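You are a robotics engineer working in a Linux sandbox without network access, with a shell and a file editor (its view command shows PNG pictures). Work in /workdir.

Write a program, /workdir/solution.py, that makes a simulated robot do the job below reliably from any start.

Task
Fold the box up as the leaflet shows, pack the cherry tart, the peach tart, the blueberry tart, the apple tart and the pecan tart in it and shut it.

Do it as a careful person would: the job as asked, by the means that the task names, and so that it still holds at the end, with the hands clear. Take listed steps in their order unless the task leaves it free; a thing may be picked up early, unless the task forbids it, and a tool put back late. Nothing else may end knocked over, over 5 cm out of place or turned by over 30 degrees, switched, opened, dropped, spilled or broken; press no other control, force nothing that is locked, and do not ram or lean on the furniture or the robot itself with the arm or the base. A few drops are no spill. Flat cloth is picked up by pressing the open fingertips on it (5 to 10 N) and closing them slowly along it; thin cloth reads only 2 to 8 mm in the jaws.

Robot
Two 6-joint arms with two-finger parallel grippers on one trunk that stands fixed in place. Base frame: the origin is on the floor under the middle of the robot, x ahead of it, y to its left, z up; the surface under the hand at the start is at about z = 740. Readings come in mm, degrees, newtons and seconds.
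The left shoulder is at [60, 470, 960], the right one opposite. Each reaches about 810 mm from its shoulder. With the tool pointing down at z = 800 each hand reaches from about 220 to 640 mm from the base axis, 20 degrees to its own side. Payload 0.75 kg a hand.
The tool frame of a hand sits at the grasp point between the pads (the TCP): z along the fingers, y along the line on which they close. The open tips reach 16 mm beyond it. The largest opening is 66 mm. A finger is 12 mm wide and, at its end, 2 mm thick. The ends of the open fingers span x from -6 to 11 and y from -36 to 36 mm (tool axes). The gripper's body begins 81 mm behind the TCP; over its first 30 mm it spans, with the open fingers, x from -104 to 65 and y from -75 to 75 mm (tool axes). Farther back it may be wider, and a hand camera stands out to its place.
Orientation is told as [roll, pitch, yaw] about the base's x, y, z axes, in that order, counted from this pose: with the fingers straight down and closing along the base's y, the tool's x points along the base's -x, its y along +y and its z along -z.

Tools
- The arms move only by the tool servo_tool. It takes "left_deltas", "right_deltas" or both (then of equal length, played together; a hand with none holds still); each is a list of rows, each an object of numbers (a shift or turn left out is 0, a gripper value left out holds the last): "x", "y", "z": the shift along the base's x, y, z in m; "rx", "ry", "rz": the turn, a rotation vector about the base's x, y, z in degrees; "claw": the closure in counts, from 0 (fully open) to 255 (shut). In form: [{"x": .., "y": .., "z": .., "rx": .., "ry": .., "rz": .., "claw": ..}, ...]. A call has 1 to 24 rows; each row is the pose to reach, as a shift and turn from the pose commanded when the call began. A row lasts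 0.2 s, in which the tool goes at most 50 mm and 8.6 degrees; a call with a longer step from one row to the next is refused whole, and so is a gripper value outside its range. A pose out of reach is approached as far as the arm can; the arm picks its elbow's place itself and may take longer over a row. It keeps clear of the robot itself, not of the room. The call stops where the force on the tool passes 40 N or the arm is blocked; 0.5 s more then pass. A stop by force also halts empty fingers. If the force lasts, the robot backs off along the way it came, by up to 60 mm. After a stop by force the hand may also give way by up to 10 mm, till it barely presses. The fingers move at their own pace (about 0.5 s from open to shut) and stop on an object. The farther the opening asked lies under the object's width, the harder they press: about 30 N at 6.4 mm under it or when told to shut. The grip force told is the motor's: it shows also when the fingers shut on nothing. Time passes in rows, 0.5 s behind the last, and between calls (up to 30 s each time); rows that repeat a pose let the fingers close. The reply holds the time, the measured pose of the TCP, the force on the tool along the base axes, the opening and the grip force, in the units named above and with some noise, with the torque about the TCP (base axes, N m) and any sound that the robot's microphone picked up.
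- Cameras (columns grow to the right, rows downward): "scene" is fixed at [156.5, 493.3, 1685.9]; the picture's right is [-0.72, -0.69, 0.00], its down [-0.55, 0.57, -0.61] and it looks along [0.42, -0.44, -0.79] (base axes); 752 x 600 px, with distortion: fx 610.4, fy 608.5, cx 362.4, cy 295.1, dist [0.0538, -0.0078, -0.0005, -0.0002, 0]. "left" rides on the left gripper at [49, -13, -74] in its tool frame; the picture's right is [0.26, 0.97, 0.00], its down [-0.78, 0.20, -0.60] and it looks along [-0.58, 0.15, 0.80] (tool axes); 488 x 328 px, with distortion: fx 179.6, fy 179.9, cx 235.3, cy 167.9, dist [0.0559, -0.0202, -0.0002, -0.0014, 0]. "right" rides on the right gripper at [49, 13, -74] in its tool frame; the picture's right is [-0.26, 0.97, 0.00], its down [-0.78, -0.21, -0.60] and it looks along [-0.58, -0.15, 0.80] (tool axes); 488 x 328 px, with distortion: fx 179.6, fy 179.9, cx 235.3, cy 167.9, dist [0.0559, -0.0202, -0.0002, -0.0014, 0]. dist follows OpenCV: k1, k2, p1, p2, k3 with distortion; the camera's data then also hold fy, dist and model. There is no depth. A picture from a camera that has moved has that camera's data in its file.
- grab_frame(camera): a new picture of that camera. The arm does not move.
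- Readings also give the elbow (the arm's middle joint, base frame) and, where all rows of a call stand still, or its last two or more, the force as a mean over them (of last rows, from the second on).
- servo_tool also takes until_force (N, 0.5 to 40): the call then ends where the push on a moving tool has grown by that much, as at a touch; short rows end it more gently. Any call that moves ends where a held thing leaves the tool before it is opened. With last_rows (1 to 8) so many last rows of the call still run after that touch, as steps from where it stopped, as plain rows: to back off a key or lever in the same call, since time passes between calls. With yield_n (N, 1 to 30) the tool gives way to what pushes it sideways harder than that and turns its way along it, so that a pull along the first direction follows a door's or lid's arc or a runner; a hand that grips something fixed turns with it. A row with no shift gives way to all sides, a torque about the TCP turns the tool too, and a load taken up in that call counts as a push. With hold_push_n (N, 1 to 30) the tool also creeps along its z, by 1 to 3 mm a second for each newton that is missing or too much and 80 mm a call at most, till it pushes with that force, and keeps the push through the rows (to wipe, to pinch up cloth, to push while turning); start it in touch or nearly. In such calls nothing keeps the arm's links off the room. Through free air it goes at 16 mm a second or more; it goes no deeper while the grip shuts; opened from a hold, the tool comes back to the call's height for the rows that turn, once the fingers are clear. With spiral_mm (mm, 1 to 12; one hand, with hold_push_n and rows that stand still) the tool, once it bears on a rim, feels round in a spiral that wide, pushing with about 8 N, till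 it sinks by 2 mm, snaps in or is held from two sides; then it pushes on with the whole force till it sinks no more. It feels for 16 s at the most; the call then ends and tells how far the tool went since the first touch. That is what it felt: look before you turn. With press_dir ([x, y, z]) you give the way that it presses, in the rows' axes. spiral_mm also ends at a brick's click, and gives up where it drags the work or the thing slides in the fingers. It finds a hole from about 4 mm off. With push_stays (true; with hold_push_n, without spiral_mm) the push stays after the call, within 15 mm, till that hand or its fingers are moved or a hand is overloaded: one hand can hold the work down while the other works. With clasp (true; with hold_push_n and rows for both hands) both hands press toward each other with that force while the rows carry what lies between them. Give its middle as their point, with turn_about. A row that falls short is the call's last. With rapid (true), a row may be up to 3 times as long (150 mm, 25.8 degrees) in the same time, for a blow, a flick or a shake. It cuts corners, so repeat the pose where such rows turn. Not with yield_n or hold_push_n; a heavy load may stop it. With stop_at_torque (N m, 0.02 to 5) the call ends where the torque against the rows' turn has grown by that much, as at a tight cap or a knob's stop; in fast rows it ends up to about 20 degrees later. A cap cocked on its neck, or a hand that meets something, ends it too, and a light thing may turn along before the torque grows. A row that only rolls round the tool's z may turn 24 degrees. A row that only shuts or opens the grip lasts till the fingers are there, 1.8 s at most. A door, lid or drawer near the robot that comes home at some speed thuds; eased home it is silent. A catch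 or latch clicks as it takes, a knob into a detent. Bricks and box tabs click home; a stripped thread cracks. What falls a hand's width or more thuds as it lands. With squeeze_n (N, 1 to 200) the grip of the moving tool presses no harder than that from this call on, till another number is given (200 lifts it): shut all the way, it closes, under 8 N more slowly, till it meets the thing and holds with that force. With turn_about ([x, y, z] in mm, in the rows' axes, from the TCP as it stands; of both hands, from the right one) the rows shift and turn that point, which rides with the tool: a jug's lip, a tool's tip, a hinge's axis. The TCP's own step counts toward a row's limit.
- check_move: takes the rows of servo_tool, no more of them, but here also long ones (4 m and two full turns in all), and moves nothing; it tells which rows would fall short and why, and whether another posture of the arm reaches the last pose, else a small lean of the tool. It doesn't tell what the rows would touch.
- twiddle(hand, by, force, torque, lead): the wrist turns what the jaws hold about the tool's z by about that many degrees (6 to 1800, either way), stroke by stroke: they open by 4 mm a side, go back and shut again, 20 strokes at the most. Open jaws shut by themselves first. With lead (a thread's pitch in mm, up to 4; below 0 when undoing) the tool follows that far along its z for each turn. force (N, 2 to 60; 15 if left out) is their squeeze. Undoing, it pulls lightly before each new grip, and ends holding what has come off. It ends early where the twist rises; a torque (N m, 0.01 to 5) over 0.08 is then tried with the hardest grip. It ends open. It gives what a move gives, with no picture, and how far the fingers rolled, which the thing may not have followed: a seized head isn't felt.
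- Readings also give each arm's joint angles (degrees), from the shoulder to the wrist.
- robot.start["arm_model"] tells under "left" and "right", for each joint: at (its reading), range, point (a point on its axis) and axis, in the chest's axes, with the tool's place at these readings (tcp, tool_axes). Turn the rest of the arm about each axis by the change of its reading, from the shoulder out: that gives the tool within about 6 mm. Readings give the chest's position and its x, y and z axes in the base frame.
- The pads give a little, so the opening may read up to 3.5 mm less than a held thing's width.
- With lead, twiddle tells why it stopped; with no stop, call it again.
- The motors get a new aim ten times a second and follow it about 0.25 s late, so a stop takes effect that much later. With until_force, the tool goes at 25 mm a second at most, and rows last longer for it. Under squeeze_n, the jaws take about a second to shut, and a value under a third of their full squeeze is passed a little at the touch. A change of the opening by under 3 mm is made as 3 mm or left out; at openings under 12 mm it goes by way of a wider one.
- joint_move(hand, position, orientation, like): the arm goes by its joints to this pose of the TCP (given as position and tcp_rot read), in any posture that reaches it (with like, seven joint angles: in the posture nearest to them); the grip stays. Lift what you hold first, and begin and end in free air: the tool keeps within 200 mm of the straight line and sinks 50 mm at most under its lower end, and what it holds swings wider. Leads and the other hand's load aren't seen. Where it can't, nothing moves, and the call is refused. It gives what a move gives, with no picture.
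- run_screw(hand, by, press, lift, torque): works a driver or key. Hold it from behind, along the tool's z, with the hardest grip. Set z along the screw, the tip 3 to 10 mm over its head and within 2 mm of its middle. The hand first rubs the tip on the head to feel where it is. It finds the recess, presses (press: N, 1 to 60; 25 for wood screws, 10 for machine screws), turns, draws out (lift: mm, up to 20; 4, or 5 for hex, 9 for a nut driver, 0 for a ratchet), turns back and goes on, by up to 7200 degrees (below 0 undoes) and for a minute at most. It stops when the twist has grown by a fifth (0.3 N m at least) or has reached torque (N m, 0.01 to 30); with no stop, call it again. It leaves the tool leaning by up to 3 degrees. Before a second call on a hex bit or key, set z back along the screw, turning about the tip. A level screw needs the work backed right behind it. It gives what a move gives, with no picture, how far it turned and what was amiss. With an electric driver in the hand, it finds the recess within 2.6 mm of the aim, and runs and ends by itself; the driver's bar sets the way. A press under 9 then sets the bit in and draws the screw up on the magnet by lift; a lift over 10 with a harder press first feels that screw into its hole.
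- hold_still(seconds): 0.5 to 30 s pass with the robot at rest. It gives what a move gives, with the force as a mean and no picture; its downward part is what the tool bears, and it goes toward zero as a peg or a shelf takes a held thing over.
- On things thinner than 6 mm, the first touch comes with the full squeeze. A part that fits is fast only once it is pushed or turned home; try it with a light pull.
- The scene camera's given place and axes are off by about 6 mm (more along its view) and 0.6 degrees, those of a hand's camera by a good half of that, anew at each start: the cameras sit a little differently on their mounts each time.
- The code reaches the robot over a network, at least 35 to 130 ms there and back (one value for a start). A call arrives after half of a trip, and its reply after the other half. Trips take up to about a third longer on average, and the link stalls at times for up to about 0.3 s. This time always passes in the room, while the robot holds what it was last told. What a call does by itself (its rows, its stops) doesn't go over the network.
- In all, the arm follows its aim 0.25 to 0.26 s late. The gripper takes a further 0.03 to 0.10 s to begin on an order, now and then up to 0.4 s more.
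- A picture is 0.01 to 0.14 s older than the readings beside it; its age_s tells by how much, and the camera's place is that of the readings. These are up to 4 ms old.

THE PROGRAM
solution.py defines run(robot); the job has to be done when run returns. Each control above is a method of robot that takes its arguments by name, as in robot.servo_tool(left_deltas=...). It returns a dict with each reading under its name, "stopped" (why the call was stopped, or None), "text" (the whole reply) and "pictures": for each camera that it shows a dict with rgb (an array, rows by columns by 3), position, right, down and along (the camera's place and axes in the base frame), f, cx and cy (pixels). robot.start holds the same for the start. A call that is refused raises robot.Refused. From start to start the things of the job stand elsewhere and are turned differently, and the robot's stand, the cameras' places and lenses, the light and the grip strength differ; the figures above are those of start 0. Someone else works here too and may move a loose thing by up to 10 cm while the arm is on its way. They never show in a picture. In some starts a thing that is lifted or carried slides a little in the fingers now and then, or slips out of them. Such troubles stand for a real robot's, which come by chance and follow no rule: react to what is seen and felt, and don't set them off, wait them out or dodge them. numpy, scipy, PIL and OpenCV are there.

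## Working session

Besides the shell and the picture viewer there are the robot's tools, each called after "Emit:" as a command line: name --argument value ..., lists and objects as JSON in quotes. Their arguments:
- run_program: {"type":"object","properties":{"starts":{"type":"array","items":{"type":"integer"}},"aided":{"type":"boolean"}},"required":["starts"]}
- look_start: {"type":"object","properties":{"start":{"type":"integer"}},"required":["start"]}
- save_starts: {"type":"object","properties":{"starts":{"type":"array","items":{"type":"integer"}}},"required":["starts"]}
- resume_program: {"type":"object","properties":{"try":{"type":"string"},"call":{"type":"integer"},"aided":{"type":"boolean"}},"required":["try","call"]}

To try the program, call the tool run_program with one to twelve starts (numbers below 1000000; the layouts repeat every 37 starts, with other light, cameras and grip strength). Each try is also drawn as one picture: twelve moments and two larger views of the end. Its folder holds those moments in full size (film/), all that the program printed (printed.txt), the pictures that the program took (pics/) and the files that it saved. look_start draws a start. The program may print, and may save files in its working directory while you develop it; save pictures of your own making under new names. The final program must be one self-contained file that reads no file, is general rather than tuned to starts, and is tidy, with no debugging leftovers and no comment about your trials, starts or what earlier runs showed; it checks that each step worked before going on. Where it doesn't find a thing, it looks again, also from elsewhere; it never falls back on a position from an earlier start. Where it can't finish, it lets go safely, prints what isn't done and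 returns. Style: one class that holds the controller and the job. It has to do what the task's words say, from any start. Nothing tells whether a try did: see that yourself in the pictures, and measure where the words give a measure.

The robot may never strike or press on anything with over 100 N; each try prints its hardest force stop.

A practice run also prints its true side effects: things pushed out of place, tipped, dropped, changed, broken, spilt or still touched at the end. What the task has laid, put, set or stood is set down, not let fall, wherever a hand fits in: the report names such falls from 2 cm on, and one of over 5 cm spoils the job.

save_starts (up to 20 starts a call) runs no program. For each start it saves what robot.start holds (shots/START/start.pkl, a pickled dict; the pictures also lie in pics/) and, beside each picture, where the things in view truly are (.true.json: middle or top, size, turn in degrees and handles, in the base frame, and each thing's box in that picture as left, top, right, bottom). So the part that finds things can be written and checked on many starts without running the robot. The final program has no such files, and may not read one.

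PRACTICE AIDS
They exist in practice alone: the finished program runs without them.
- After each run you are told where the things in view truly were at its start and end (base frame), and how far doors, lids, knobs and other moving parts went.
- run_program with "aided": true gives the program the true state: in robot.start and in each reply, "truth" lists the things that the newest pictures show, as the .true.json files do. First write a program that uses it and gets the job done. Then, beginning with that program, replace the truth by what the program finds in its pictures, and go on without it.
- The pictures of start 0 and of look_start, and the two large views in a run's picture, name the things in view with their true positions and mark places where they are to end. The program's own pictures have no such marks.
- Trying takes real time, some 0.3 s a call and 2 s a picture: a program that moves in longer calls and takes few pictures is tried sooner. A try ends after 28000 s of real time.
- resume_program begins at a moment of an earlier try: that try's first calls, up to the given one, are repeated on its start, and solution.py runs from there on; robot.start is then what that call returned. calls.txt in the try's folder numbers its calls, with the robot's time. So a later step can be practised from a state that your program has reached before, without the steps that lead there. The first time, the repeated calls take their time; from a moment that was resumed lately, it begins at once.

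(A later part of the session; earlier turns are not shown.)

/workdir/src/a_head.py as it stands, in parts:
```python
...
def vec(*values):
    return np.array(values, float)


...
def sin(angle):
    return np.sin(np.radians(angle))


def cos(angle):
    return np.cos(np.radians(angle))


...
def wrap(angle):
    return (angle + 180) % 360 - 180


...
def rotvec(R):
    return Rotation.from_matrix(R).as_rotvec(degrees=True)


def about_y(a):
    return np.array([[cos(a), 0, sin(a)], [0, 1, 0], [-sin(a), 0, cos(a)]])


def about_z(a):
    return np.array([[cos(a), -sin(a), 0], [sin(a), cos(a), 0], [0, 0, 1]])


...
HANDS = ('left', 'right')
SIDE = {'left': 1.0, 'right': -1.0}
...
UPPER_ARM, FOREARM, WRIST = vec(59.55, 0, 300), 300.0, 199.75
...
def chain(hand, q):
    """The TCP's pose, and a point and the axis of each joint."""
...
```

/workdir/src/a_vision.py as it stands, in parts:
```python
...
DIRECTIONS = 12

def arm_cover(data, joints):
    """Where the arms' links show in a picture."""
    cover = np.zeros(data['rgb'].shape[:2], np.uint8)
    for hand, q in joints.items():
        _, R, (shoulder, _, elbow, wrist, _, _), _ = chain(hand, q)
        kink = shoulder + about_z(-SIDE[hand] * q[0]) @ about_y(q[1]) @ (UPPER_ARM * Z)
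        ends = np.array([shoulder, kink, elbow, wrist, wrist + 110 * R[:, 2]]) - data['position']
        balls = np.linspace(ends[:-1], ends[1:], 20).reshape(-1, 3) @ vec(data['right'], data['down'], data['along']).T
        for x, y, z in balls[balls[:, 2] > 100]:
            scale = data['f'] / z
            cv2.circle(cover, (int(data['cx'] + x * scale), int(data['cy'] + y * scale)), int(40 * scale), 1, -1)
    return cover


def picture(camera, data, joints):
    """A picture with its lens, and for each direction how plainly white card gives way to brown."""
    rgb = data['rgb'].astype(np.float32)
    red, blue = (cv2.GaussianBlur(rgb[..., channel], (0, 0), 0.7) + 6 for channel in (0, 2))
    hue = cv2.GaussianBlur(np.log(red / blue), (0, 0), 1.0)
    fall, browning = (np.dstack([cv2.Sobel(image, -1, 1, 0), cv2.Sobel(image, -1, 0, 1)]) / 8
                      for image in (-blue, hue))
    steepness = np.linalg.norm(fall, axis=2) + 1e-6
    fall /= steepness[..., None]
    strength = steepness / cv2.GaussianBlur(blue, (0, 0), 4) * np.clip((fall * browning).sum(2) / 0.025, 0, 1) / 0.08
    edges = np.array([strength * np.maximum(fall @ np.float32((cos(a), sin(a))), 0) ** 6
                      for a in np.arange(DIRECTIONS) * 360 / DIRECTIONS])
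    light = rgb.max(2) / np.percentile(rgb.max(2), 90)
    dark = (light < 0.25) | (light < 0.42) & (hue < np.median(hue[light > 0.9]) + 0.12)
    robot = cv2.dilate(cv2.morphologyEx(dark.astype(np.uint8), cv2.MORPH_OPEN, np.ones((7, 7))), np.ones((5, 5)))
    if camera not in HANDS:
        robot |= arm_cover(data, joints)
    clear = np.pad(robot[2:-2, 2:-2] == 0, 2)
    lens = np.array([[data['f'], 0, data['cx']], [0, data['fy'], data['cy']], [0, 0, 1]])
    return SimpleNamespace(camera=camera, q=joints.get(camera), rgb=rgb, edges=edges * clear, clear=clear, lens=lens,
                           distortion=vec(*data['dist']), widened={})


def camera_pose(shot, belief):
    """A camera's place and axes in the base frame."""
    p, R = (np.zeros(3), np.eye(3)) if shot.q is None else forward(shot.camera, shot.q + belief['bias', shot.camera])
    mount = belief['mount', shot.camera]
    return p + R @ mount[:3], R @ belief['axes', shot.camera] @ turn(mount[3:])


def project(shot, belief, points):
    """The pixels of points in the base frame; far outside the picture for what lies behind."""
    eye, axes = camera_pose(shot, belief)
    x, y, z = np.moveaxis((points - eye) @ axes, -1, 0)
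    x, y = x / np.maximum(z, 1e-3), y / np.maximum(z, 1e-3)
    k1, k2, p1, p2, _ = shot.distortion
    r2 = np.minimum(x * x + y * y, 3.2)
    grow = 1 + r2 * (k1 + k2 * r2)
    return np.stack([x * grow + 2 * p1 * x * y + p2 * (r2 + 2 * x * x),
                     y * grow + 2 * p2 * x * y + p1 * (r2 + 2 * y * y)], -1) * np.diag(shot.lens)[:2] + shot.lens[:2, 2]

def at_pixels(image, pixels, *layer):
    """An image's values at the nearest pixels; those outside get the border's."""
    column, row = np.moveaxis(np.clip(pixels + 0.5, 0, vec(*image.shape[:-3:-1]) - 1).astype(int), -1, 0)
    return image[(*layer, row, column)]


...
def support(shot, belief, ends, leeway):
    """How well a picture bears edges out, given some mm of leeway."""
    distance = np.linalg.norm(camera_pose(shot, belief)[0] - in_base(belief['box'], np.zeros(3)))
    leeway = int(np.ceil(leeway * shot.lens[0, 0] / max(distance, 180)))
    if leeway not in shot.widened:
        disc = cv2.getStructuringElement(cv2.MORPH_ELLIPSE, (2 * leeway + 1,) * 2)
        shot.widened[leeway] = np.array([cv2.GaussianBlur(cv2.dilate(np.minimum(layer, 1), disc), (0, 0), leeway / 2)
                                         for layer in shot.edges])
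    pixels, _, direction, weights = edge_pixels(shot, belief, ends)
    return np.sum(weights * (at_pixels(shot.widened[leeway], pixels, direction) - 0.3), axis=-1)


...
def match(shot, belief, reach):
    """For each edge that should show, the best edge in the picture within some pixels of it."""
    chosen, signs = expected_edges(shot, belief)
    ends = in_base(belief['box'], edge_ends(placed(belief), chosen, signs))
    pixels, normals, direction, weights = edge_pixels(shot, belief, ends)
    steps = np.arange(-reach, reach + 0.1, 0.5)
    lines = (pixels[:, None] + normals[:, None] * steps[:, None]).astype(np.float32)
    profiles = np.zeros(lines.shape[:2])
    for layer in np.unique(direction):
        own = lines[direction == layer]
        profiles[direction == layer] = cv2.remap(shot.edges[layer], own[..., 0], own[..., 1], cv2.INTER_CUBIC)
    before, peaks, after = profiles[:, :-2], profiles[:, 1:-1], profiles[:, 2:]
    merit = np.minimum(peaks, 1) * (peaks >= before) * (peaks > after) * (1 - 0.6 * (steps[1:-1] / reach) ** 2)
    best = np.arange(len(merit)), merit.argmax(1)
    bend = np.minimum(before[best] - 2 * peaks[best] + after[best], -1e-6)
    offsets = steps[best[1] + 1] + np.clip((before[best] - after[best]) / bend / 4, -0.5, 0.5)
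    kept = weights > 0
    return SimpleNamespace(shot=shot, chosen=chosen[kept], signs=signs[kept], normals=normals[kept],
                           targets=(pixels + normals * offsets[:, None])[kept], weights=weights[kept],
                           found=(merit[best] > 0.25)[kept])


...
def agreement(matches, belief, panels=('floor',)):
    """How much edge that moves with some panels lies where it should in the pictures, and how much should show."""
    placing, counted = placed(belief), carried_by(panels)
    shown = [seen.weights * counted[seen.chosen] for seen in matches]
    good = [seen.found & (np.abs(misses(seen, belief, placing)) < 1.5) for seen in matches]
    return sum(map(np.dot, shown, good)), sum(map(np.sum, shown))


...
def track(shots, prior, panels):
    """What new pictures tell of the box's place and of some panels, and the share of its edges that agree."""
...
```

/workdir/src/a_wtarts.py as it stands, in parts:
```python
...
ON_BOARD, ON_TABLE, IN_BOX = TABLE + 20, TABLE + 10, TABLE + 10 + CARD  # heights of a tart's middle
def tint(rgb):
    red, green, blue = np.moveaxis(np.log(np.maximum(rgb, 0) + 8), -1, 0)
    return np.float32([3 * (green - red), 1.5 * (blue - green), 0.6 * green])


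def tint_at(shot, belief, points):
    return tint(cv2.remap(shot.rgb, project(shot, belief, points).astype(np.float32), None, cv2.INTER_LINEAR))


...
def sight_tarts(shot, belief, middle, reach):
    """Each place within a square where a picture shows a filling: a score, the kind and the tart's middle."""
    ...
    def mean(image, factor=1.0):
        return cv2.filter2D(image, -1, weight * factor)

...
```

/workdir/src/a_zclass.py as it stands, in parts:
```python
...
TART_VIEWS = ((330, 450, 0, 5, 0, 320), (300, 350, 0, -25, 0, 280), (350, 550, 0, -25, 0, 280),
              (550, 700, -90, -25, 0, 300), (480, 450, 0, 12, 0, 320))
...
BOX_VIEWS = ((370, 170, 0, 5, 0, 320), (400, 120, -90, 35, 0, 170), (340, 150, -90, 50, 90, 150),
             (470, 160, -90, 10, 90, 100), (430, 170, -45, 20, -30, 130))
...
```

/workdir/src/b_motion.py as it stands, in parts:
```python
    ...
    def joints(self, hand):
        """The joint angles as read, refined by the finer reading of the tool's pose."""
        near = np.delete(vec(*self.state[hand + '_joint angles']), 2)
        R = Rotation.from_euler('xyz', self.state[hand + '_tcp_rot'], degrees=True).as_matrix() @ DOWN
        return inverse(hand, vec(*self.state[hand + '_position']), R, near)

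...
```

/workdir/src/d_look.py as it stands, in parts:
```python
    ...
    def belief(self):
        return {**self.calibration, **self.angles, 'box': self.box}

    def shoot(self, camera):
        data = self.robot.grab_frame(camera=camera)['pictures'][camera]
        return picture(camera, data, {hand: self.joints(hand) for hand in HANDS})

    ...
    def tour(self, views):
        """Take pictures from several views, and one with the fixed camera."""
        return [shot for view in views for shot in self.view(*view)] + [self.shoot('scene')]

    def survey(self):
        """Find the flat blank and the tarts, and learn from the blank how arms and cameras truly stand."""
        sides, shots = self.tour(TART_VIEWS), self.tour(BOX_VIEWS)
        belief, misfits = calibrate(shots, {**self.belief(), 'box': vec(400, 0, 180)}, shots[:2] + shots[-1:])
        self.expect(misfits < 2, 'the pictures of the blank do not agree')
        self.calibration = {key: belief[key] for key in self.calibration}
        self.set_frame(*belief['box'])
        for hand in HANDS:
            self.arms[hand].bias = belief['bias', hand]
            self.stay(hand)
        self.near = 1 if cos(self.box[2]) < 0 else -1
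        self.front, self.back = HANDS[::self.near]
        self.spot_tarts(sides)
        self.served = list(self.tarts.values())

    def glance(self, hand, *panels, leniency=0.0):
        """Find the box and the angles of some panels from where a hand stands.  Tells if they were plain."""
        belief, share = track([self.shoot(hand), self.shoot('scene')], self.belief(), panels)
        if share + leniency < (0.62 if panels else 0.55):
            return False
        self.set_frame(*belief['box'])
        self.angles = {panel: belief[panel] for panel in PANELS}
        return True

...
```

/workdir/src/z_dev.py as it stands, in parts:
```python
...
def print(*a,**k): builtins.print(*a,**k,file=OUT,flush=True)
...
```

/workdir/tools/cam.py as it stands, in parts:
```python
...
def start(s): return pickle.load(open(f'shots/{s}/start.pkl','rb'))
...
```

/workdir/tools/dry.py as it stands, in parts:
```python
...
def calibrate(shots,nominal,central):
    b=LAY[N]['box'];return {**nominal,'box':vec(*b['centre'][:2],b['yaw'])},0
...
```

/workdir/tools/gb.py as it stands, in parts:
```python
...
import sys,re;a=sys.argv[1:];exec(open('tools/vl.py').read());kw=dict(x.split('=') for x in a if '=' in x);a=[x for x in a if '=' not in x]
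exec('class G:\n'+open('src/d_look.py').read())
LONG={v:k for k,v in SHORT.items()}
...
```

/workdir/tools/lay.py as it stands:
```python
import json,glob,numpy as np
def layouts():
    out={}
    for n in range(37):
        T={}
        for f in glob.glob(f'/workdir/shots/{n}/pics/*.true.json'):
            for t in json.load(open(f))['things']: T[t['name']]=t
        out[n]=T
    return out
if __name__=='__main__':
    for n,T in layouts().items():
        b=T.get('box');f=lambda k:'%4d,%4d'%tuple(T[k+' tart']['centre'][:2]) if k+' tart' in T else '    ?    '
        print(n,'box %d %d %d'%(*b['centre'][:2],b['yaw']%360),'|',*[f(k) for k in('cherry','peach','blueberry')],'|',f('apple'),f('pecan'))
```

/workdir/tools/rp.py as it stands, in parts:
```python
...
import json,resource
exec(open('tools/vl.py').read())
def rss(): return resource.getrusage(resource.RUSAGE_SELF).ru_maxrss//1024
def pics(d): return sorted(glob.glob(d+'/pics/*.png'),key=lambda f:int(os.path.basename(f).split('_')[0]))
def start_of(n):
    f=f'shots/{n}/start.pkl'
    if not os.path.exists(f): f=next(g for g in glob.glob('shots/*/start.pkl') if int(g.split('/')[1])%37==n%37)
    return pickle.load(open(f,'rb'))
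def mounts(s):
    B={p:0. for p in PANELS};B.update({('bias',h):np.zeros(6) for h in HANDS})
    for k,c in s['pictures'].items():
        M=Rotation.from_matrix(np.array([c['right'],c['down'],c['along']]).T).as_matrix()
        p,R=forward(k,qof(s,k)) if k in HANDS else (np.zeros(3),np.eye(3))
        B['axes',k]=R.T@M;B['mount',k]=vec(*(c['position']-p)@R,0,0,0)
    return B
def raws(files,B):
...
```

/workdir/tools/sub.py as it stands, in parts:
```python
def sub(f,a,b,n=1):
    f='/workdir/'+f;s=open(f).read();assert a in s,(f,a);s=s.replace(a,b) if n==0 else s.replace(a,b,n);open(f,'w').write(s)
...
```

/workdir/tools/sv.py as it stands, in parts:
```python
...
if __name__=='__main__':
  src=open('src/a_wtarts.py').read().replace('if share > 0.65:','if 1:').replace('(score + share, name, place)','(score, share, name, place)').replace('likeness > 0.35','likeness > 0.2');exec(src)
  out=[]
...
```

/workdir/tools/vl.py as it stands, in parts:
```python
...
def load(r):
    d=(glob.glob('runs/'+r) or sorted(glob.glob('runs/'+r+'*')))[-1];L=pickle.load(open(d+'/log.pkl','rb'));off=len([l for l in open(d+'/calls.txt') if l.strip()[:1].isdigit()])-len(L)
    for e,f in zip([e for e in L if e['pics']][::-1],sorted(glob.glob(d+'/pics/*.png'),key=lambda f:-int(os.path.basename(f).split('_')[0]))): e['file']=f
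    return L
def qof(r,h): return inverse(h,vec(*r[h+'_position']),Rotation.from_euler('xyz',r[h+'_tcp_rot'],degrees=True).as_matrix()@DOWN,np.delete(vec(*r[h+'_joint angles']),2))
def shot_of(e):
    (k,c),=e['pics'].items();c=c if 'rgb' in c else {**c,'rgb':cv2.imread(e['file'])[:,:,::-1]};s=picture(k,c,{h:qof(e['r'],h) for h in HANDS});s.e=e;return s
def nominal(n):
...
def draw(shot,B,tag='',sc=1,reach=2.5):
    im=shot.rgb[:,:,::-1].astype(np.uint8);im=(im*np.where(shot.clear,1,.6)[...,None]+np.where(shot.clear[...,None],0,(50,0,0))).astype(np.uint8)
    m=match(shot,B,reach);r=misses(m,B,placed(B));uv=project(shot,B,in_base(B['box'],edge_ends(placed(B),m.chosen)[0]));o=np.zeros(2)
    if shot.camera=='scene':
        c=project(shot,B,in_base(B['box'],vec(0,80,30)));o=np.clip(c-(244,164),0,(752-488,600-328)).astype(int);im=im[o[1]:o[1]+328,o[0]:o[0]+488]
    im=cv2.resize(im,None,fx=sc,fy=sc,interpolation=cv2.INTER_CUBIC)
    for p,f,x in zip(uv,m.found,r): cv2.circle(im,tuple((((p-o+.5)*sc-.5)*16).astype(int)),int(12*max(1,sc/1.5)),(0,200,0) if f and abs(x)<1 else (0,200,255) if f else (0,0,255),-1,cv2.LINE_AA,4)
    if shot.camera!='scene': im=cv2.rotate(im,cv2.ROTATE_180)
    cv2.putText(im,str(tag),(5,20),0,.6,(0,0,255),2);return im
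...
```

View /workdir/v/a.png

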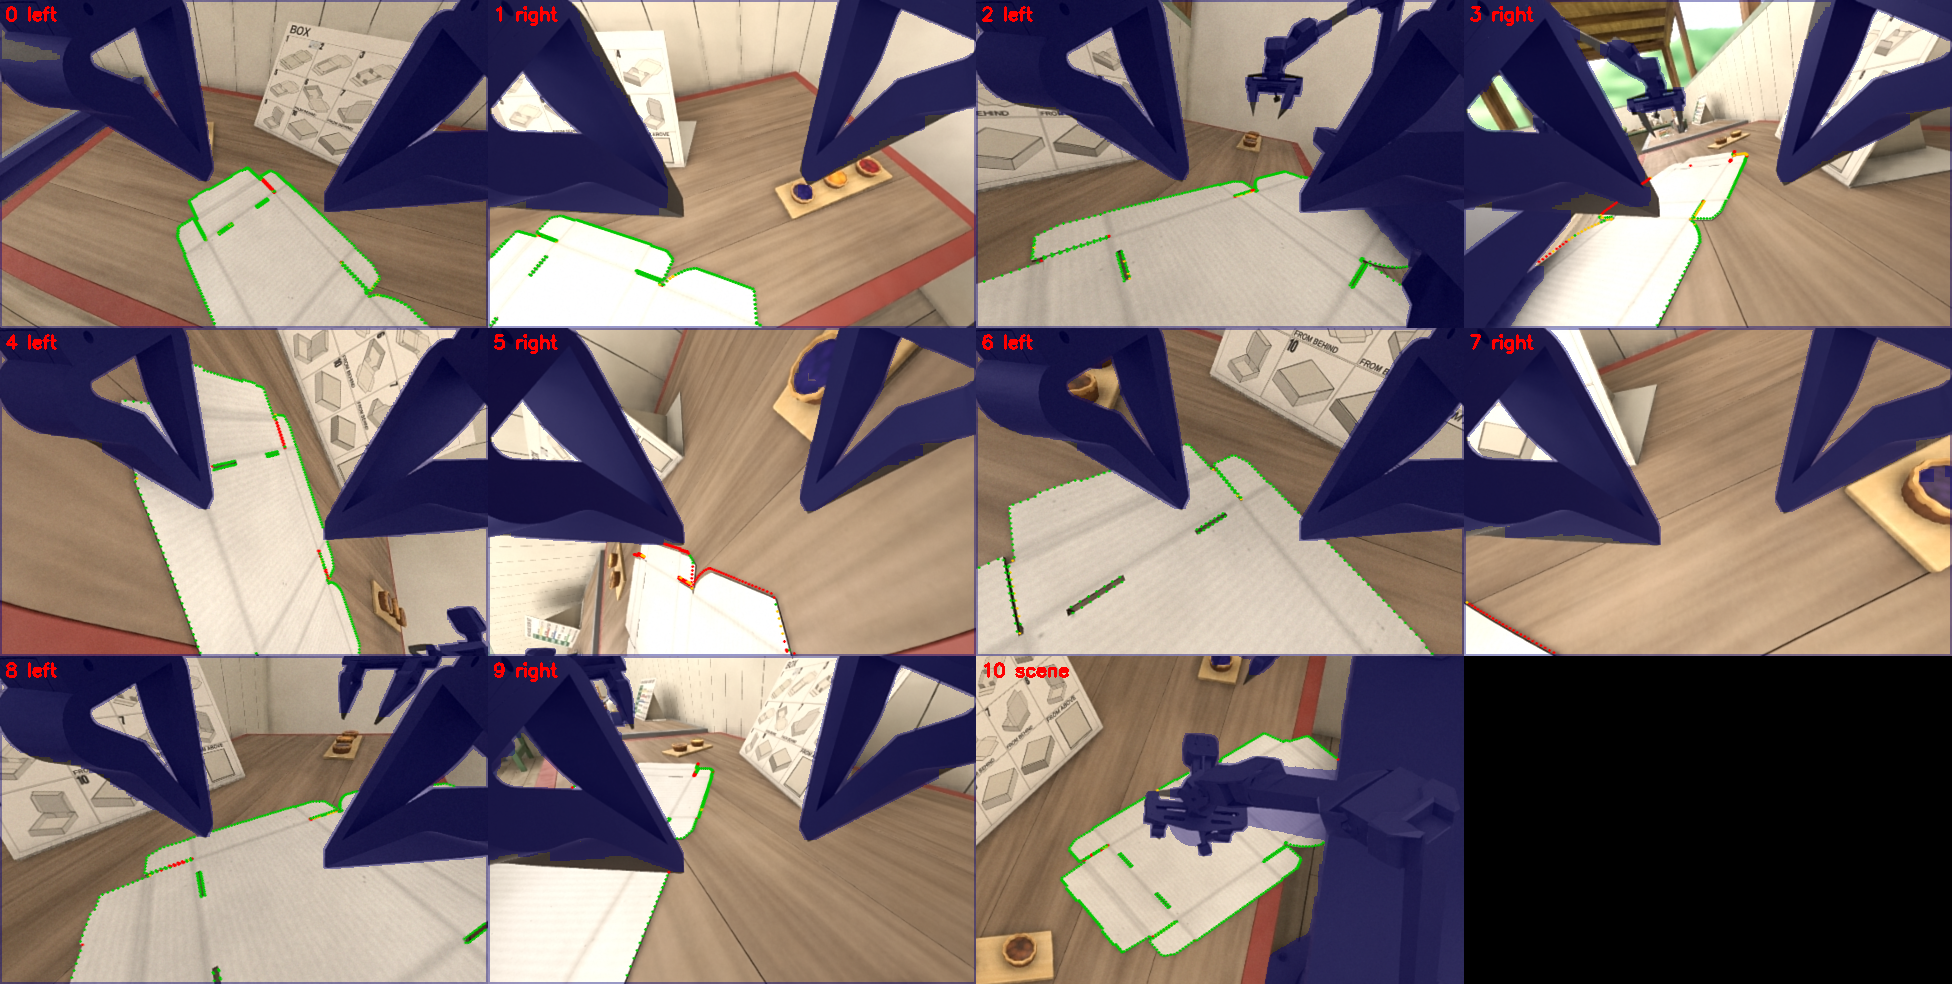

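```bash
cd /workdir; cat > /tmp/t3.py <<'E'
exec(open('tools/rp.py').read())
M=[mounts(pickle.load(open(f,'rb'))) for f in glob.glob('shots/*/start.pkl')]
print(len(M))
for h in HANDS:
    print(np.mean([m['mount',h] for m in M],0),np.std([m['mount',h] for m in M],0),np.max([np.linalg.norm(rotvec(m['axes',h]@M[0]['axes',h].T)) for m in M]))
from lay import layouts
L=layouts()
for n,T in sorted(L.items()) if isinstance(L,dict) else enumerate(L):
    b=T['box'];c=vec(*b['centre']);m=c+about_z(b['yaw'])@vec(0,85,0);print(n,c[:2],b['yaw'],'mid',m[:2].round())
E
python3 /tmp/t3.py; ls runs | sed 's/_.*//' | uniq -c | tail -26 | tr '\n' ' '
```

```text
39
[ 48.58 -12.88 -74.42   0.     0.     0.  ] [1.05 0.94 0.36 0.   0.   0.  ] 0.21032825714535439
[ 48.55  12.85 -73.57   0.     0.     0.  ] [0.25 0.28 0.16 0.   0.   0.  ] 0.3022510227581661
0 [431.  75.] -180.0 mid [431. -10.]
1 [390.  73.] 147.0 mid [344.   2.]
2 [409.   4.] 151.0 mid [368. -70.]
3 [401. 148.] 143.0 mid [350.  80.]
4 [361. -12.] -10.0 mid [376.  72.]
5 [420.  98.] -176.0 mid [426.  13.]
6 [375. 143.] -155.0 mid [411.  66.]
7 [464. -21.] -175.0 mid [ 471. -106.]
8 [432. 175.] 172.0 mid [420.  91.]
9 [ 414. -105.] 15.0 mid [392. -23.]
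10 [392. -23.] 148.0 mid [347. -95.]
11 [415. 126.] 176.0 mid [409.  41.]
12 [364. -73.] 170.0 mid [ 349. -157.]
13 [ 397. -151.] 148.0 mid [ 352. -223.]
14 [428.  88.] 176.0 mid [422.   3.]
15 [430. 179.] 178.0 mid [427.  94.]
16 [349.  18.] 176.0 mid [343. -67.]
17 [464.  57.] -172.0 mid [476. -27.]
18 [474.  28.] 159.0 mid [444. -51.]
19 [454.  65.] -178.0 mid [457. -20.]
20 [437. 105.] 150.0 mid [394.  31.]
21 [476.  32.] -177.0 mid [480. -53.]
22 [361.  40.] -162.0 mid [387. -41.]
23 [323.  91.] -161.0 mid [351.  11.]
24 [405.  46.] -175.0 mid [412. -39.]
25 [412. 113.] 144.0 mid [362.  44.]
26 [389.  61.] -174.0 mid [398. -24.]
27 [376.  97.] 153.0 mid [337.  21.]
28 [450.  56.] 178.0 mid [447. -29.]
29 [393. 125.] 176.0 mid [387.  40.]
30 [ 389. -100.] 0.0 mid [389. -15.]
31 [408.  91.] 152.0 mid [368.  16.]
32 [330.  70.] 159.0 mid [300.  -9.]
33 [365.  39.] -157.0 mid [398. -39.]
34 [474.  -2.] 163.0 mid [449. -83.]
35 [478. -16.] 171.0 mid [ 465. -100.]
36 [450. 120.] 171.0 mid [437.  36.]
      1 056       1 057       1 058       3 059       2 060       4 061       1 062       1 063       8 064       1 065       6 066      12 067      12 068       1 069       1 070       1 071       1 072       1 073       1 074       1 075       1 076      12 077      12 078      12 080       4 081      12 082 
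```

```bash
cd /workdir; cat > tools/cb.py <<'E'
"calibration bench over saved surveys: cb.py TAG PART [variant.py]"
exec(open('tools/rp.py').read())
from lay import layouts
LAY=layouts()
def surveys():
    out=[]
    for d in sorted(sum((glob.glob(f'runs/{r}_*') for r in ('064','067','068','077','078','080','081','082')),[])):
        P=[f for f in pics(d) if '000_' not in f];r=int(d[5:8]);n=int(d.split('start')[1])
        if r>=81: groups=[P[22*a+11:22*a+22] for a in range(4 if n==270103 else 1)]
        else:
            k=next((i for i,f in enumerate(P) if 'scene' in f),None);groups=[P[4:15]] if k in(4,14) and len(P)>=15 else []
            if k==4: groups=[P[5:16]] if 'scene' in P[15] else [P[5:15]+[P[4]]]
        out+=[(d,n,g) for g in groups if len(g)==11]
    return out
def given(d,n):
    s=start_of(n);B=mounts(s);c=json.load(open(d+'/pics/000_scene.json'))
    B['axes','scene']=Rotation.from_matrix(vec(c['right'],c['down'],c['along']).T).as_matrix();B['mount','scene']=vec(*c['position'],0,0,0);return B
if __name__=='__main__':
    tag,part=sys.argv[1],int(sys.argv[2])
    for f in sys.argv[3:]: exec(open(f).read())
    res=[]
    for d,n,g in surveys()[part::2]:
        B=given(d,n);shots=[globals().get('traced',lambda s:s)(picture(*r)) for r in raws(g,B)];t=time.process_time()
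        b,m=calibrate(shots,{**B,'box':vec(400,0,180)},shots[:2]+shots[-1:]);t=time.process_time()-t
        A=[agreement([match(s,b,2.5)],b) for s in shots];T=LAY[n%37]['box']
        res.append((d,n,g[0],b,m,A))
        print(d[5:8],n,n%37,'m',m,'err %.1f %.1f %.1f'%(*(b['box'][:2]-T['centre'][:2]),wrap(b['box'][2]-T['yaw'])),'t%.0f'%t,'|',*['%d/%d'%a for a in A[0:10:2]],'|',*['%d/%d'%a for a in A[1:10:2]],'| %d/%d'%A[-1],flush=True)
    pickle.dump(res,open(f'v/cb_{tag}{part}.pkl','wb'));print('rss',rss())
E
python3 - <<'E'
import sys;sys.argv=['x'];__name__='y'
exec(open('/workdir/tools/cb.py').read())
S=surveys();print(len(S));print([f.split('/')[-1] for f in S[0][2]],[f.split('/')[-1] for f in S[40][2]])
E
export OMP_NUM_THREADS=1 OPENBLAS_NUM_THREADS=1; (python3 tools/cb.py base 0 > /tmp/cb0.txt 2>&1 &  python3 tools/cb.py base 1 > /tmp/cb1.txt 2>&1; wait); cat /tmp/cb0.txt /tmp/cb1.txt | sort -k3,3n
```

```text
87
['027_left.png', '028_right.png', '034_left.png', '035_right.png', '040_left.png', '041_right.png', '049_left.png', '050_right.png', '057_left.png', '058_right.png', '059_scene.png'] ['027_left.png', '028_right.png', '034_left.png', '035_right.png', '040_left.png', '041_right.png', '049_left.png', '050_right.png', '057_left.png', '058_right.png', '060_scene.png']
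068 518 0 m 0 err -4.0 2.2 0.7 t10 | 190/215 152/161 182/196 126/132 152/179 | 215/231 110/116 133/147 53/53 116/138 | 162/165
080 3700 0 m 0 err -3.5 1.3 0.6 t9 | 200/217 156/162 183/197 133/134 176/183 | 208/225 109/115 136/150 53/53 111/133 | 74/86
rss 551
rss 551
064 1 1 m 0 err 0.7 1.9 -0.2 t9 | 220/229 172/182 140/143 155/156 167/176 | 194/217 100/122 77/87 93/94 112/131 | 119/179
077 741 1 m 0 err -0.9 2.2 -0.1 t9 | 207/227 161/181 141/144 143/145 151/168 | 181/183 96/116 75/84 69/69 124/135 | 124/140
068 372 2 m 0 err -1.9 1.4 -0.0 t9 | 181/196 162/179 112/118 120/121 185/198 | 198/208 149/163 84/96 150/168 144/166 | 189/192
080 12249 2 m 0 err -1.0 0.7 -0.1 t10 | 188/199 165/183 111/118 125/125 187/202 | 213/217 156/157 84/94 153/167 166/173 | 164/167
082 192402 2 m 0 err -0.9 1.9 -0.1 t10 | 150/203 145/179 96/120 108/108 178/209 | 197/203 137/158 87/96 153/167 148/168 | 204/232
077 743 3 m 3 err 0.4 1.7 0.5 t10 | 205/235 134/177 124/157 109/148 111/158 | 192/195 20/90 16/59 0/26 4/70 | 171/173
082 270103 3 m 1 err -2.8 -0.2 0.0 t10 | 220/231 170/174 138/155 155/159 148/162 | 190/194 64/84 6/53 0/20 45/49 | 215/221
082 270103 3 m 1 err -2.9 -0.1 -0.0 t10 | 223/234 169/174 139/155 153/156 154/161 | 190/193 62/87 5/53 0/19 46/54 | 215/220
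082 270103 3 m 2 err -2.3 -0.1 0.0 t10 | 217/232 170/174 138/155 151/155 158/164 | 190/194 48/88 3/53 0/20 48/63 | 214/219
082 270103 3 m 2 err -2.3 -0.4 0.1 t9 | 217/232 167/173 140/153 153/155 157/162 | 189/192 43/90 1/51 0/21 46/66 | 212/220
077 744 4 m 0 err 3.6 -4.7 0.3 t9 | 261/281 123/138 169/191 101/105 141/154 | 195/200 172/189 106/112 148/149 143/148 | 304/305
082 458804 4 m 0 err 3.4 -4.4 0.2 t9 | 269/276 131/145 161/182 105/109 119/133 | 197/201 184/197 101/104 154/155 141/146 | 208/211
068 412 5 m 0 err 6.9 8.4 0.2 t10 | 200/218 145/148 193/214 140/144 162/169 | 221/230 111/127 115/120 93/97 132/138 | 222/238
080 45663 5 m 0 err 6.4 7.4 0.1 t9 | 203/218 140/144 207/232 137/140 164/169 | 229/239 111/128 122/129 95/100 134/141 | 268/276
068 450 6 m 0 err 2.3 -3.3 -0.5 t9 | 210/237 107/114 135/144 140/144 88/90 | 167/175 136/155 92/95 87/100 117/128 | 215/218
080 92506 6 m 0 err 2.8 -1.8 -0.6 t10 | 170/194 102/108 131/151 124/128 83/86 | 170/177 136/154 91/94 94/106 115/126 | 220/224
064 7 7 m 0 err 3.2 3.0 0.1 t10 | 195/207 182/191 135/146 99/102 145/155 | 299/307 186/192 193/207 125/127 174/185 | 247/258
080 148044 7 m 0 err 2.1 4.3 0.2 t9 | 197/213 183/197 133/144 106/108 143/156 | 278/285 167/188 165/195 114/118 177/194 | 153/154
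077 748 8 m 0 err 0.8 1.1 0.3 t10 | 256/277 121/124 222/248 112/118 172/176 | 156/173 106/116 66/74 137/144 111/119 | 79/101
082 629008 8 m 0 err -0.7 2.6 0.4 t10 | 247/265 122/125 230/253 113/117 169/173 | 150/153 104/110 67/68 136/144 110/120 | 256/264
064 9 9 m 0 err -1.1 2.7 0.0 t10 | 128/146 82/98 75/79 122/131 91/101 | 231/245 131/136 155/167 146/150 159/172 | 303/317
077 749 9 m 0 err -0.5 2.3 0.1 t9 | 148/151 87/101 80/82 142/149 96/104 | 229/248 127/149 160/175 145/160 143/179 | 180/194
082 521709 9 m 0 err -0.3 1.3 -0.1 t9 | 139/157 84/98 78/81 135/144 94/99 | 235/249 143/149 171/183 157/162 184/197 | 248/260
067 10 10 m 0 err -0.1 -0.1 0.4 t9 | 190/193 150/161 109/111 114/115 181/195 | 218/221 168/175 91/98 172/179 186/194 | 109/114
078 824 10 m 0 err -1.7 -0.3 0.6 t11 | 181/191 147/163 101/110 113/114 171/191 | 214/217 169/175 85/92 151/155 181/193 | 152/194
067 11 11 m 0 err -1.1 -1.3 -0.1 t10 | 248/264 121/127 192/212 114/119 157/165 | 151/168 95/115 92/103 98/107 99/104 | 211/214
080 225711 11 m 0 err 0.4 -1.5 -0.2 t9 | 257/267 127/131 193/206 128/131 159/162 | 144/163 89/109 87/97 96/110 101/108 | 130/132
067 12 12 m 0 err 0.2 2.7 -0.2 t9 | 142/152 136/145 89/95 81/81 140/149 | 213/216 151/152 119/119 186/195 111/116 | 216/227
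078 826 12 m 0 err 0.9 2.9 -0.2 t11 | 126/148 114/143 89/99 74/76 138/157 | 205/215 136/149 113/120 182/194 112/119 | 97/105
064 13 13 m 0 err -1.6 -2.6 -0.3 t9 | 131/151 53/63 37/49 30/31 76/82 | 213/226 115/127 111/131 93/95 108/114 | 79/97
078 827 13 m 0 err -1.0 -3.5 -0.3 t9 | 145/164 50/62 27/44 14/46 65/69 | 215/227 116/128 105/124 100/101 107/113 | 105/126
067 14 14 m 0 err -2.4 1.1 0.1 t10 | 195/221 127/164 179/197 112/136 138/172 | 157/167 105/113 140/153 86/90 108/124 | 120/133
080 328870 14 m 0 err -4.2 3.5 0.2 t9 | 204/220 154/159 189/204 136/140 160/175 | 170/188 106/124 144/157 89/96 96/106 | 173/181
081 328870 14 m 0 err -4.0 2.7 0.2 t10 | 202/219 157/163 188/205 138/140 161/173 | 166/189 109/122 145/156 92/102 98/117 | 175/181
082 99914 14 m 0 err -2.8 0.9 0.1 t9 | 204/220 157/162 181/196 137/141 160/181 | 135/168 103/114 139/159 85/90 89/106 | 89/101
064 15 15 m 0 err 2.5 -3.3 0.4 t9 | 248/281 116/124 188/212 115/119 158/197 | 111/117 116/123 88/92 83/92 114/127 | 314/325
077 755 15 m 0 err 2.8 -3.2 0.6 t9 | 295/318 120/126 225/249 128/133 199/207 | 149/152 115/121 87/90 112/117 111/117 | 286/290
082 366315 15 m 0 err 1.8 -2.2 0.5 t9 | 278/295 124/126 203/217 122/124 198/203 | 141/145 120/126 87/92 109/115 108/117 | 176/183
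077 756 16 m 0 err -0.5 2.6 0.3 t9 | 202/225 123/140 119/134 126/128 115/133 | 236/241 143/154 70/84 178/190 108/116 | 115/123
064 17 17 m 0 err 1.2 4.9 0.4 t9 | 222/235 164/171 155/167 125/129 212/223 | 225/250 118/137 119/131 81/86 143/161 | 218/221
077 757 17 m 0 err 1.4 5.8 0.5 t9 | 235/253 164/174 149/163 124/134 189/214 | 233/237 135/142 141/146 72/76 142/149 | 176/193
082 732617 17 m 0 err 1.6 5.9 0.5 t11 | 217/230 152/171 159/172 114/120 186/210 | 241/246 127/138 128/134 80/83 139/154 | 149/157
067 18 18 m 0 err -3.8 0.6 -0.1 t9 | 211/224 212/225 133/136 179/182 163/168 | 296/302 140/154 163/175 84/87 131/141 | 210/231
078 832 18 m 0 err -4.3 0.0 0.1 t9 | 217/228 202/212 136/139 176/179 170/175 | 278/283 145/155 162/174 75/82 114/127 | 188/190
067 19 19 m 0 err -4.8 2.8 0.1 t9 | 203/216 170/175 163/177 137/140 196/208 | 217/229 112/118 129/142 58/59 133/146 | 155/162
078 833 19 m 0 err -5.3 2.6 0.1 t11 | 205/227 169/178 158/176 141/149 188/214 | 219/241 112/119 135/152 60/61 135/151 | 83/88
067 20 20 m 0 err -3.9 0.8 -0.1 t9 | 216/252 140/168 149/159 175/196 179/212 | 157/164 94/109 82/87 133/140 97/106 | 72/88
078 834 20 m 0 err -1.8 -1.5 -0.2 t12 | 211/247 143/169 149/157 179/196 180/204 | 188/196 93/105 82/88 153/159 98/105 | 83/92
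067 21 21 m 0 err 5.2 1.0 -0.6 t9 | 240/255 205/213 144/151 128/132 215/231 | 280/288 144/158 134/143 96/97 141/153 | 229/241
080 411128 21 m 0 err 7.0 -1.3 -0.8 t10 | 245/268 191/214 131/149 120/135 211/233 | 280/301 134/156 122/142 94/101 151/169 | 137/142
068 503 22 m 0 err -0.2 -0.8 -0.6 t9 | 192/200 156/173 97/101 189/192 136/141 | 232/252 143/161 123/135 94/97 168/190 | 203/210
080 555022 22 m 0 err -0.2 -0.9 -0.6 t11 | 211/214 175/179 102/103 192/197 142/145 | 244/249 144/160 124/135 91/95 171/186 | 160/169
077 763 23 m 0 err 3.7 1.7 -0.2 t9 | 222/224 123/129 118/121 168/174 95/96 | 187/191 115/129 104/117 83/91 127/139 | 100/114
082 862123 23 m 0 err 3.1 3.0 -0.1 t10 | 220/221 128/130 103/105 168/175 98/100 | 190/192 122/141 111/118 89/96 139/148 | 97/100
067 24 24 m 0 err 0.0 2.5 0.5 t10 | 212/216 163/167 164/177 120/123 168/171 | 227/264 117/135 141/164 94/95 148/168 | 240/245
078 838 24 m 0 err -0.3 3.3 0.6 t11 | 196/208 163/167 163/178 111/115 164/167 | 243/258 129/143 148/160 86/86 149/163 | 167/184
067 25 25 m 0 err -4.1 2.6 0.3 t10 | 224/239 161/168 118/123 181/184 200/211 | 186/189 74/95 62/68 64/65 80/88 | 206/225
080 666136 25 m 0 err -2.6 1.9 0.2 t10 | 220/242 147/173 120/126 166/183 192/219 | 181/201 74/97 63/71 65/66 77/88 | 284/285
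067 26 26 m 0 err -8.6 2.1 0.5 t10 | 204/208 152/155 174/178 146/147 149/152 | 233/243 124/133 156/167 92/98 139/154 | 261/276
080 777285 26 m 0 err -9.9 2.8 0.6 t10 | 136/149 139/145 152/170 133/135 135/151 | 188/212 120/133 147/165 86/91 124/141 | 157/164
081 777285 26 m 0 err -9.9 2.8 0.6 t11 | 137/150 139/144 154/172 134/136 138/151 | 191/212 122/136 145/164 87/92 126/142 | 157/164
082 55526 26 m 0 err -8.2 1.0 0.4 t10 | 189/204 140/150 161/181 139/139 135/147 | 226/240 120/129 154/170 91/96 131/145 | 315/317
064 27 27 m 0 err 6.1 -2.8 -0.8 t9 | 224/241 163/174 129/148 117/121 133/143 | 231/236 86/111 79/95 74/74 107/119 | 127/134
077 767 27 m 0 err 6.5 -3.7 -0.8 t10 | 225/239 170/174 136/150 119/121 131/133 | 226/229 97/110 85/95 73/73 115/121 | 209/216
067 28 28 m 0 err 3.7 5.0 1.1 t10 | 246/256 167/172 160/169 148/149 214/220 | 224/253 114/128 137/160 62/67 137/154 | 214/221
078 842 28 m 0 err 3.9 5.0 1.1 t11 | 224/244 156/171 147/161 153/157 198/225 | 221/250 112/125 134/158 60/62 132/153 | 213/217
068 140 29 m 0 err 4.2 0.8 -0.2 t9 | 231/245 119/123 173/189 147/153 157/161 | 174/193 90/113 92/101 127/140 90/94 | 180/192
080 906529 29 m 0 err 4.2 -0.6 -0.2 t10 | 221/244 115/126 168/185 131/140 138/162 | 193/196 93/113 90/99 126/138 98/101 | 213/220
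064 30 30 m 0 err 4.2 -3.8 -0.7 t9 | 179/188 99/119 77/85 113/120 106/113 | 231/243 119/122 166/181 155/160 158/161 | 204/208
077 770 30 m 0 err 5.3 -4.3 -0.7 t9 | 184/191 103/124 82/90 112/121 106/114 | 232/247 126/129 165/182 158/162 162/166 | 326/330
081 770 30 m 0 err 5.3 -4.2 -0.7 t9 | 183/191 103/123 81/89 114/121 108/114 | 235/247 125/128 166/183 158/162 157/165 | 326/331
068 179 31 m 0 err -2.4 -0.3 0.1 t10 | 222/241 173/205 119/136 185/189 182/209 | 200/208 101/105 69/75 113/118 111/127 | 238/243
082 962031 31 m 0 err -1.5 -0.9 0.0 t10 | 223/241 185/203 134/150 181/183 185/201 | 232/239 103/108 73/78 129/137 113/125 | 98/101
068 217 32 m 0 err 2.1 1.8 -0.6 t9 | 230/247 125/138 151/173 104/105 114/126 | 223/227 100/136 94/108 29/29 93/103 | 248/252
077 772 32 m 0 err 1.3 1.8 -0.4 t11 | 219/224 116/119 171/184 92/95 133/135 | 224/225 104/132 104/113 36/36 95/100 | 188/190
081 772 32 m 0 err 0.9 2.1 -0.4 t9 | 210/216 115/118 175/186 92/95 133/135 | 225/226 108/131 97/113 49/49 94/100 | 188/191
082 144332 32 m 0 err 3.1 0.9 -0.4 t9 | 227/263 109/139 140/162 109/112 101/122 | 223/225 89/127 92/113 59/59 95/106 | 135/159
068 255 33 m 0 err -1.2 -4.8 -1.1 t9 | 173/187 144/160 92/103 209/215 138/142 | 232/242 138/152 128/138 111/116 179/188 | 219/237
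078 847 33 m 0 err -3.3 -5.4 -1.0 t11 | 174/178 151/160 98/102 199/206 135/139 | 209/244 125/151 112/136 102/107 163/189 | 288/293
068 293 34 m 0 err 4.5 -5.1 0.0 t10 | 178/196 169/188 110/120 138/143 148/158 | 233/244 141/148 166/176 93/94 147/156 | 272/289
078 848 34 m 0 err 4.7 -5.1 -0.1 t9 | 184/198 164/178 115/118 145/146 145/151 | 242/246 142/152 167/179 90/92 146/158 | 231/236
068 331 35 m 0 err 3.7 -1.6 0.1 t9 | 216/240 153/176 96/113 140/148 101/117 | 289/298 154/172 158/183 92/93 160/183 | 262/267
078 849 35 m 0 err 2.5 -0.6 0.2 t9 | 199/214 179/190 106/111 121/124 116/131 | 288/293 169/173 169/188 99/102 173/188 | 161/179
068 369 36 m 0 err 4.5 -1.7 -0.0 t10 | 245/263 158/168 168/184 147/150 189/205 | 177/196 97/118 95/109 98/108 103/119 | 211/219
078 850 36 m 0 err 5.7 -1.2 -0.1 t10 | 246/264 138/161 144/162 134/152 171/205 | 172/201 86/115 87/100 94/108 100/118 | 281/288
```

```bash
cd /workdir; cp -r src old/src7; cat tools/sub.py; cat > /tmp/e1.py <<'E'
exec(open('tools/sub.py').read())
f='src/a_vision.py';s=open(f).read()
a=s.index('def arm_cover');b=s.index('def camera_pose')
s=s[:a]+'''def picture(camera, data, joints):
    """A picture with its lens and the arms' joint angles."""
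    lens = np.array([[data['f'], 0, data['cx']], [0, data['fy'], data['cy']], [0, 0, 1]])
    return SimpleNamespace(camera=camera, data=data, joints=joints, q=joints.get(camera), lens=lens,
                           distortion=vec(*data['dist']))


def arm_cover(data, joints):
    """Where the arms' links show in a picture."""
    cover = np.zeros(data['rgb'].shape[:2], np.uint8)
    for hand, q in joints.items():
        _, R, (shoulder, _, elbow, wrist, _, _), _ = chain(hand, q)
        kink = shoulder + about_z(-SIDE[hand] * q[0]) @ about_y(q[1]) @ (UPPER_ARM * Z)
        ends = np.array([shoulder, kink, elbow, wrist, wrist + 110 * R[:, 2]]) - data['position']
        balls = np.linspace(ends[:-1], ends[1:], 20).reshape(-1, 3) @ vec(data['right'], data['down'], data['along']).T
        for x, y, z in balls[balls[:, 2] > 100]:
            scale = data['f'] / z
            cv2.circle(cover, (int(data['cx'] + x * scale), int(data['cy'] + y * scale)), int(40 * scale), 1, -1)
    return cover


def traced(shot):
    """A picture that also tells for each direction how plainly white card gives way to brown."""
    rgb = shot.data['rgb'].astype(np.float32)
    red, blue = (cv2.GaussianBlur(rgb[..., channel], (0, 0), 0.7) + 6 for channel in (0, 2))
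    hue = cv2.GaussianBlur(np.log(red / blue), (0, 0), 1.0)
    light = rgb.max(2) / np.percentile(rgb.max(2), 90)
    dark = (light < 0.25) | (light < 0.42) & (hue < np.median(hue[light > 0.9]) + 0.12)
    robot = cv2.dilate(cv2.morphologyEx(dark.astype(np.uint8), cv2.MORPH_OPEN, np.ones((7, 7))), np.ones((5, 5)))
    if shot.camera not in HANDS:
        robot |= arm_cover(shot.data, shot.joints)
    clear = np.pad(robot[2:-2, 2:-2] == 0, 2)
    fall, browning = (np.dstack([cv2.Sobel(image, -1, 1, 0), cv2.Sobel(image, -1, 0, 1)]) / 8
                      for image in (-blue, hue))
    steepness = np.linalg.norm(fall, axis=2) + 1e-6
    fall /= steepness[..., None]
    strength = steepness / cv2.GaussianBlur(blue, (0, 0), 4) * np.clip((fall * browning).sum(2) / 0.025, 0, 1) / 0.08
    edges = np.array([np.float16(clear * strength * np.maximum(fall @ np.float32((cos(a), sin(a))), 0) ** 6)
                      for a in np.arange(DIRECTIONS) * 360 / DIRECTIONS])
    return SimpleNamespace(**vars(shot), edges=edges, clear=clear, widened={})


'''+s[b:]
open(f,'w').write(s)
sub(f,'''        shot.widened[leeway] = np.array([cv2.GaussianBlur(cv2.dilate(np.minimum(layer, 1), disc), (0, 0), leeway / 2)
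                                         for layer in shot.edges])
''','''        layers = (cv2.dilate(cv2.convertScaleAbs(np.float32(layer), alpha=255), disc) for layer in shot.edges)
        shot.widened[leeway] = np.array([cv2.GaussianBlur(layer, (0, 0), leeway / 2) for layer in layers])
''')
sub(f,"(at_pixels(shot.widened[leeway], pixels, direction) - 0.3)","(at_pixels(shot.widened[leeway], pixels, direction) / 255 - 0.3)")
sub(f,"cv2.remap(shot.edges[layer], own[..., 0], own[..., 1], cv2.INTER_CUBIC)","cv2.remap(np.float32(shot.edges[layer]), own, None, cv2.INTER_CUBIC)")
sub('src/a_wtarts.py',"    return tint(cv2.remap(shot.rgb, project(shot, belief, points).astype(np.float32), None, cv2.INTER_LINEAR))",
"    pixels = np.float32(project(shot, belief, points))\n    return tint(cv2.remap(np.float32(shot.data['rgb']), pixels, None, cv2.INTER_LINEAR))")
sub('src/d_look.py',"track([self.shoot(hand), self.shoot('scene')], self.belief(), panels)","track([traced(self.shoot(camera)) for camera in (hand, 'scene')], self.belief(), panels)")
sub('src/d_look.py',"self.tour(TART_VIEWS), self.tour(BOX_VIEWS)","self.tour(TART_VIEWS), [traced(shot) for shot in self.tour(BOX_VIEWS)]")
sub('tools/vl.py',"s=picture(k,c,{h:qof(e['r'],h) for h in HANDS})","s=traced(picture(k,c,{h:qof(e['r'],h) for h in HANDS}))")
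sub('tools/vl.py',"im=shot.rgb[","im=shot.data['rgb'][")
E
python3 /tmp/e1.py; grep -n "\.rgb\|\.edges" src/*.py tools/*.py | cut -c1-150
cat > /tmp/t1.py <<'E'
exec(open('tools/rp.py').read())
B=mounts(start_of(270103));P=pics('runs/082_start270103')[3:]
print('base',rss())
for a in range(2):
    R=raws(P[22*a:22*a+22],B);t=time.process_time()
    sides=[picture(*r) for r in R[:11]];shots=[traced(picture(*r)) for r in R[11:]];print('pictures',rss(),shots[0].edges.dtype,time.process_time()-t)
    t=time.process_time();b,m=calibrate(shots,{**B,'box':vec(400,0,180)},shots[:2]+shots[-1:])
    print(a,'misfits',m,b['box'],'rss',rss(),'t %.1f'%(time.process_time()-t),[sorted(s.widened) for s in shots])
    print('  ',[ '%d/%d'%agreement([match(s,b,2.5)],b) for s in shots]);print('  ',b['bias','left'],b['bias','right'],b['mount','scene'])
    t=time.process_time();S=[x for s in sides for h,sd in SIDE.items() if s.camera in (h,'scene') for x in sight_tarts(s,b,vec(500,300*sd,ON_BOARD),400)];print(len(S),rss(),time.process_time()-t)
    del sides,shots
E
OMP_NUM_THREADS=1 python3 /tmp/t1.py
```

```text
def sub(f,a,b,n=1):
    f='/workdir/'+f;s=open(f).read();assert a in s,(f,a);s=s.replace(a,b) if n==0 else s.replace(a,b,n);open(f,'w').write(s)
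def method(f,name,text):
    "replace a method (or function) by new text"
    import re
    f='/workdir/'+f;s=open(f).read();m=re.search(r'^( *)def '+name+r'\(',s,re.M);ind=m[1]
    e=re.search(r'\n+(?= {0,%d}[^ \n])'%len(ind),s[m.end():]);end=m.end()+e.start() if e else len(s.rstrip())
    s=s[:m.start()]+text.strip('\n')+s[end:];open(f,'w').write(s)
src/a_vision.py:155:        layers = (cv2.dilate(cv2.convertScaleAbs(np.float32(layer), alpha=255), disc) for layer in shot.edges)
src/a_vision.py:210:        profiles[direction == layer] = cv2.remap(np.float32(shot.edges[layer]), own, None, cv2.INTER_CUBIC)
tools/pv.py:9:        im=sh.rgb[:,:,::-1].astype(np.uint8)
base 83
pictures 185 float16 1.146996833
0 misfits 2 [398.73 147.64 143.12] rss 196 t 12.0 [[3, 5], [3, 5], [5], [3], [4], [3], [6], [3], [5], [3], [4, 6]]
   ['217/232', '189/192', '167/173', '43/90', '140/153', '1/51', '153/155', '0/21', '157/162', '46/66', '212/220']
   [ 0.3  -0.16  0.17 -0.1  -0.14  1.31] [-0.31 -0.18  0.12  1.86  0.52  5.3 ] [ 253.28  964.48 1881.65   -0.64    0.09    0.06]
34 202 2.9408725040000014
pictures 202 float16 1.0482785490000026
1 misfits 2 [398.69 147.93 143.03] rss 202 t 10.9 [[3, 5], [3, 5], [5], [3], [4], [3], [6], [3], [5], [3], [4, 6]]
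   ['217/232', '190/194', '170/174', '48/88', '138/155', '3/53', '151/155', '0/20', '158/164', '48/63', '214/219']
   [ 0.29 -0.1   0.18 -0.1  -0.13  1.22] [-0.42 -0.1   0.15  2.08  0.55  5.32] [ 254.07  964.83 1881.95   -0.65    0.13    0.14]
33 204 2.909438674999997
```

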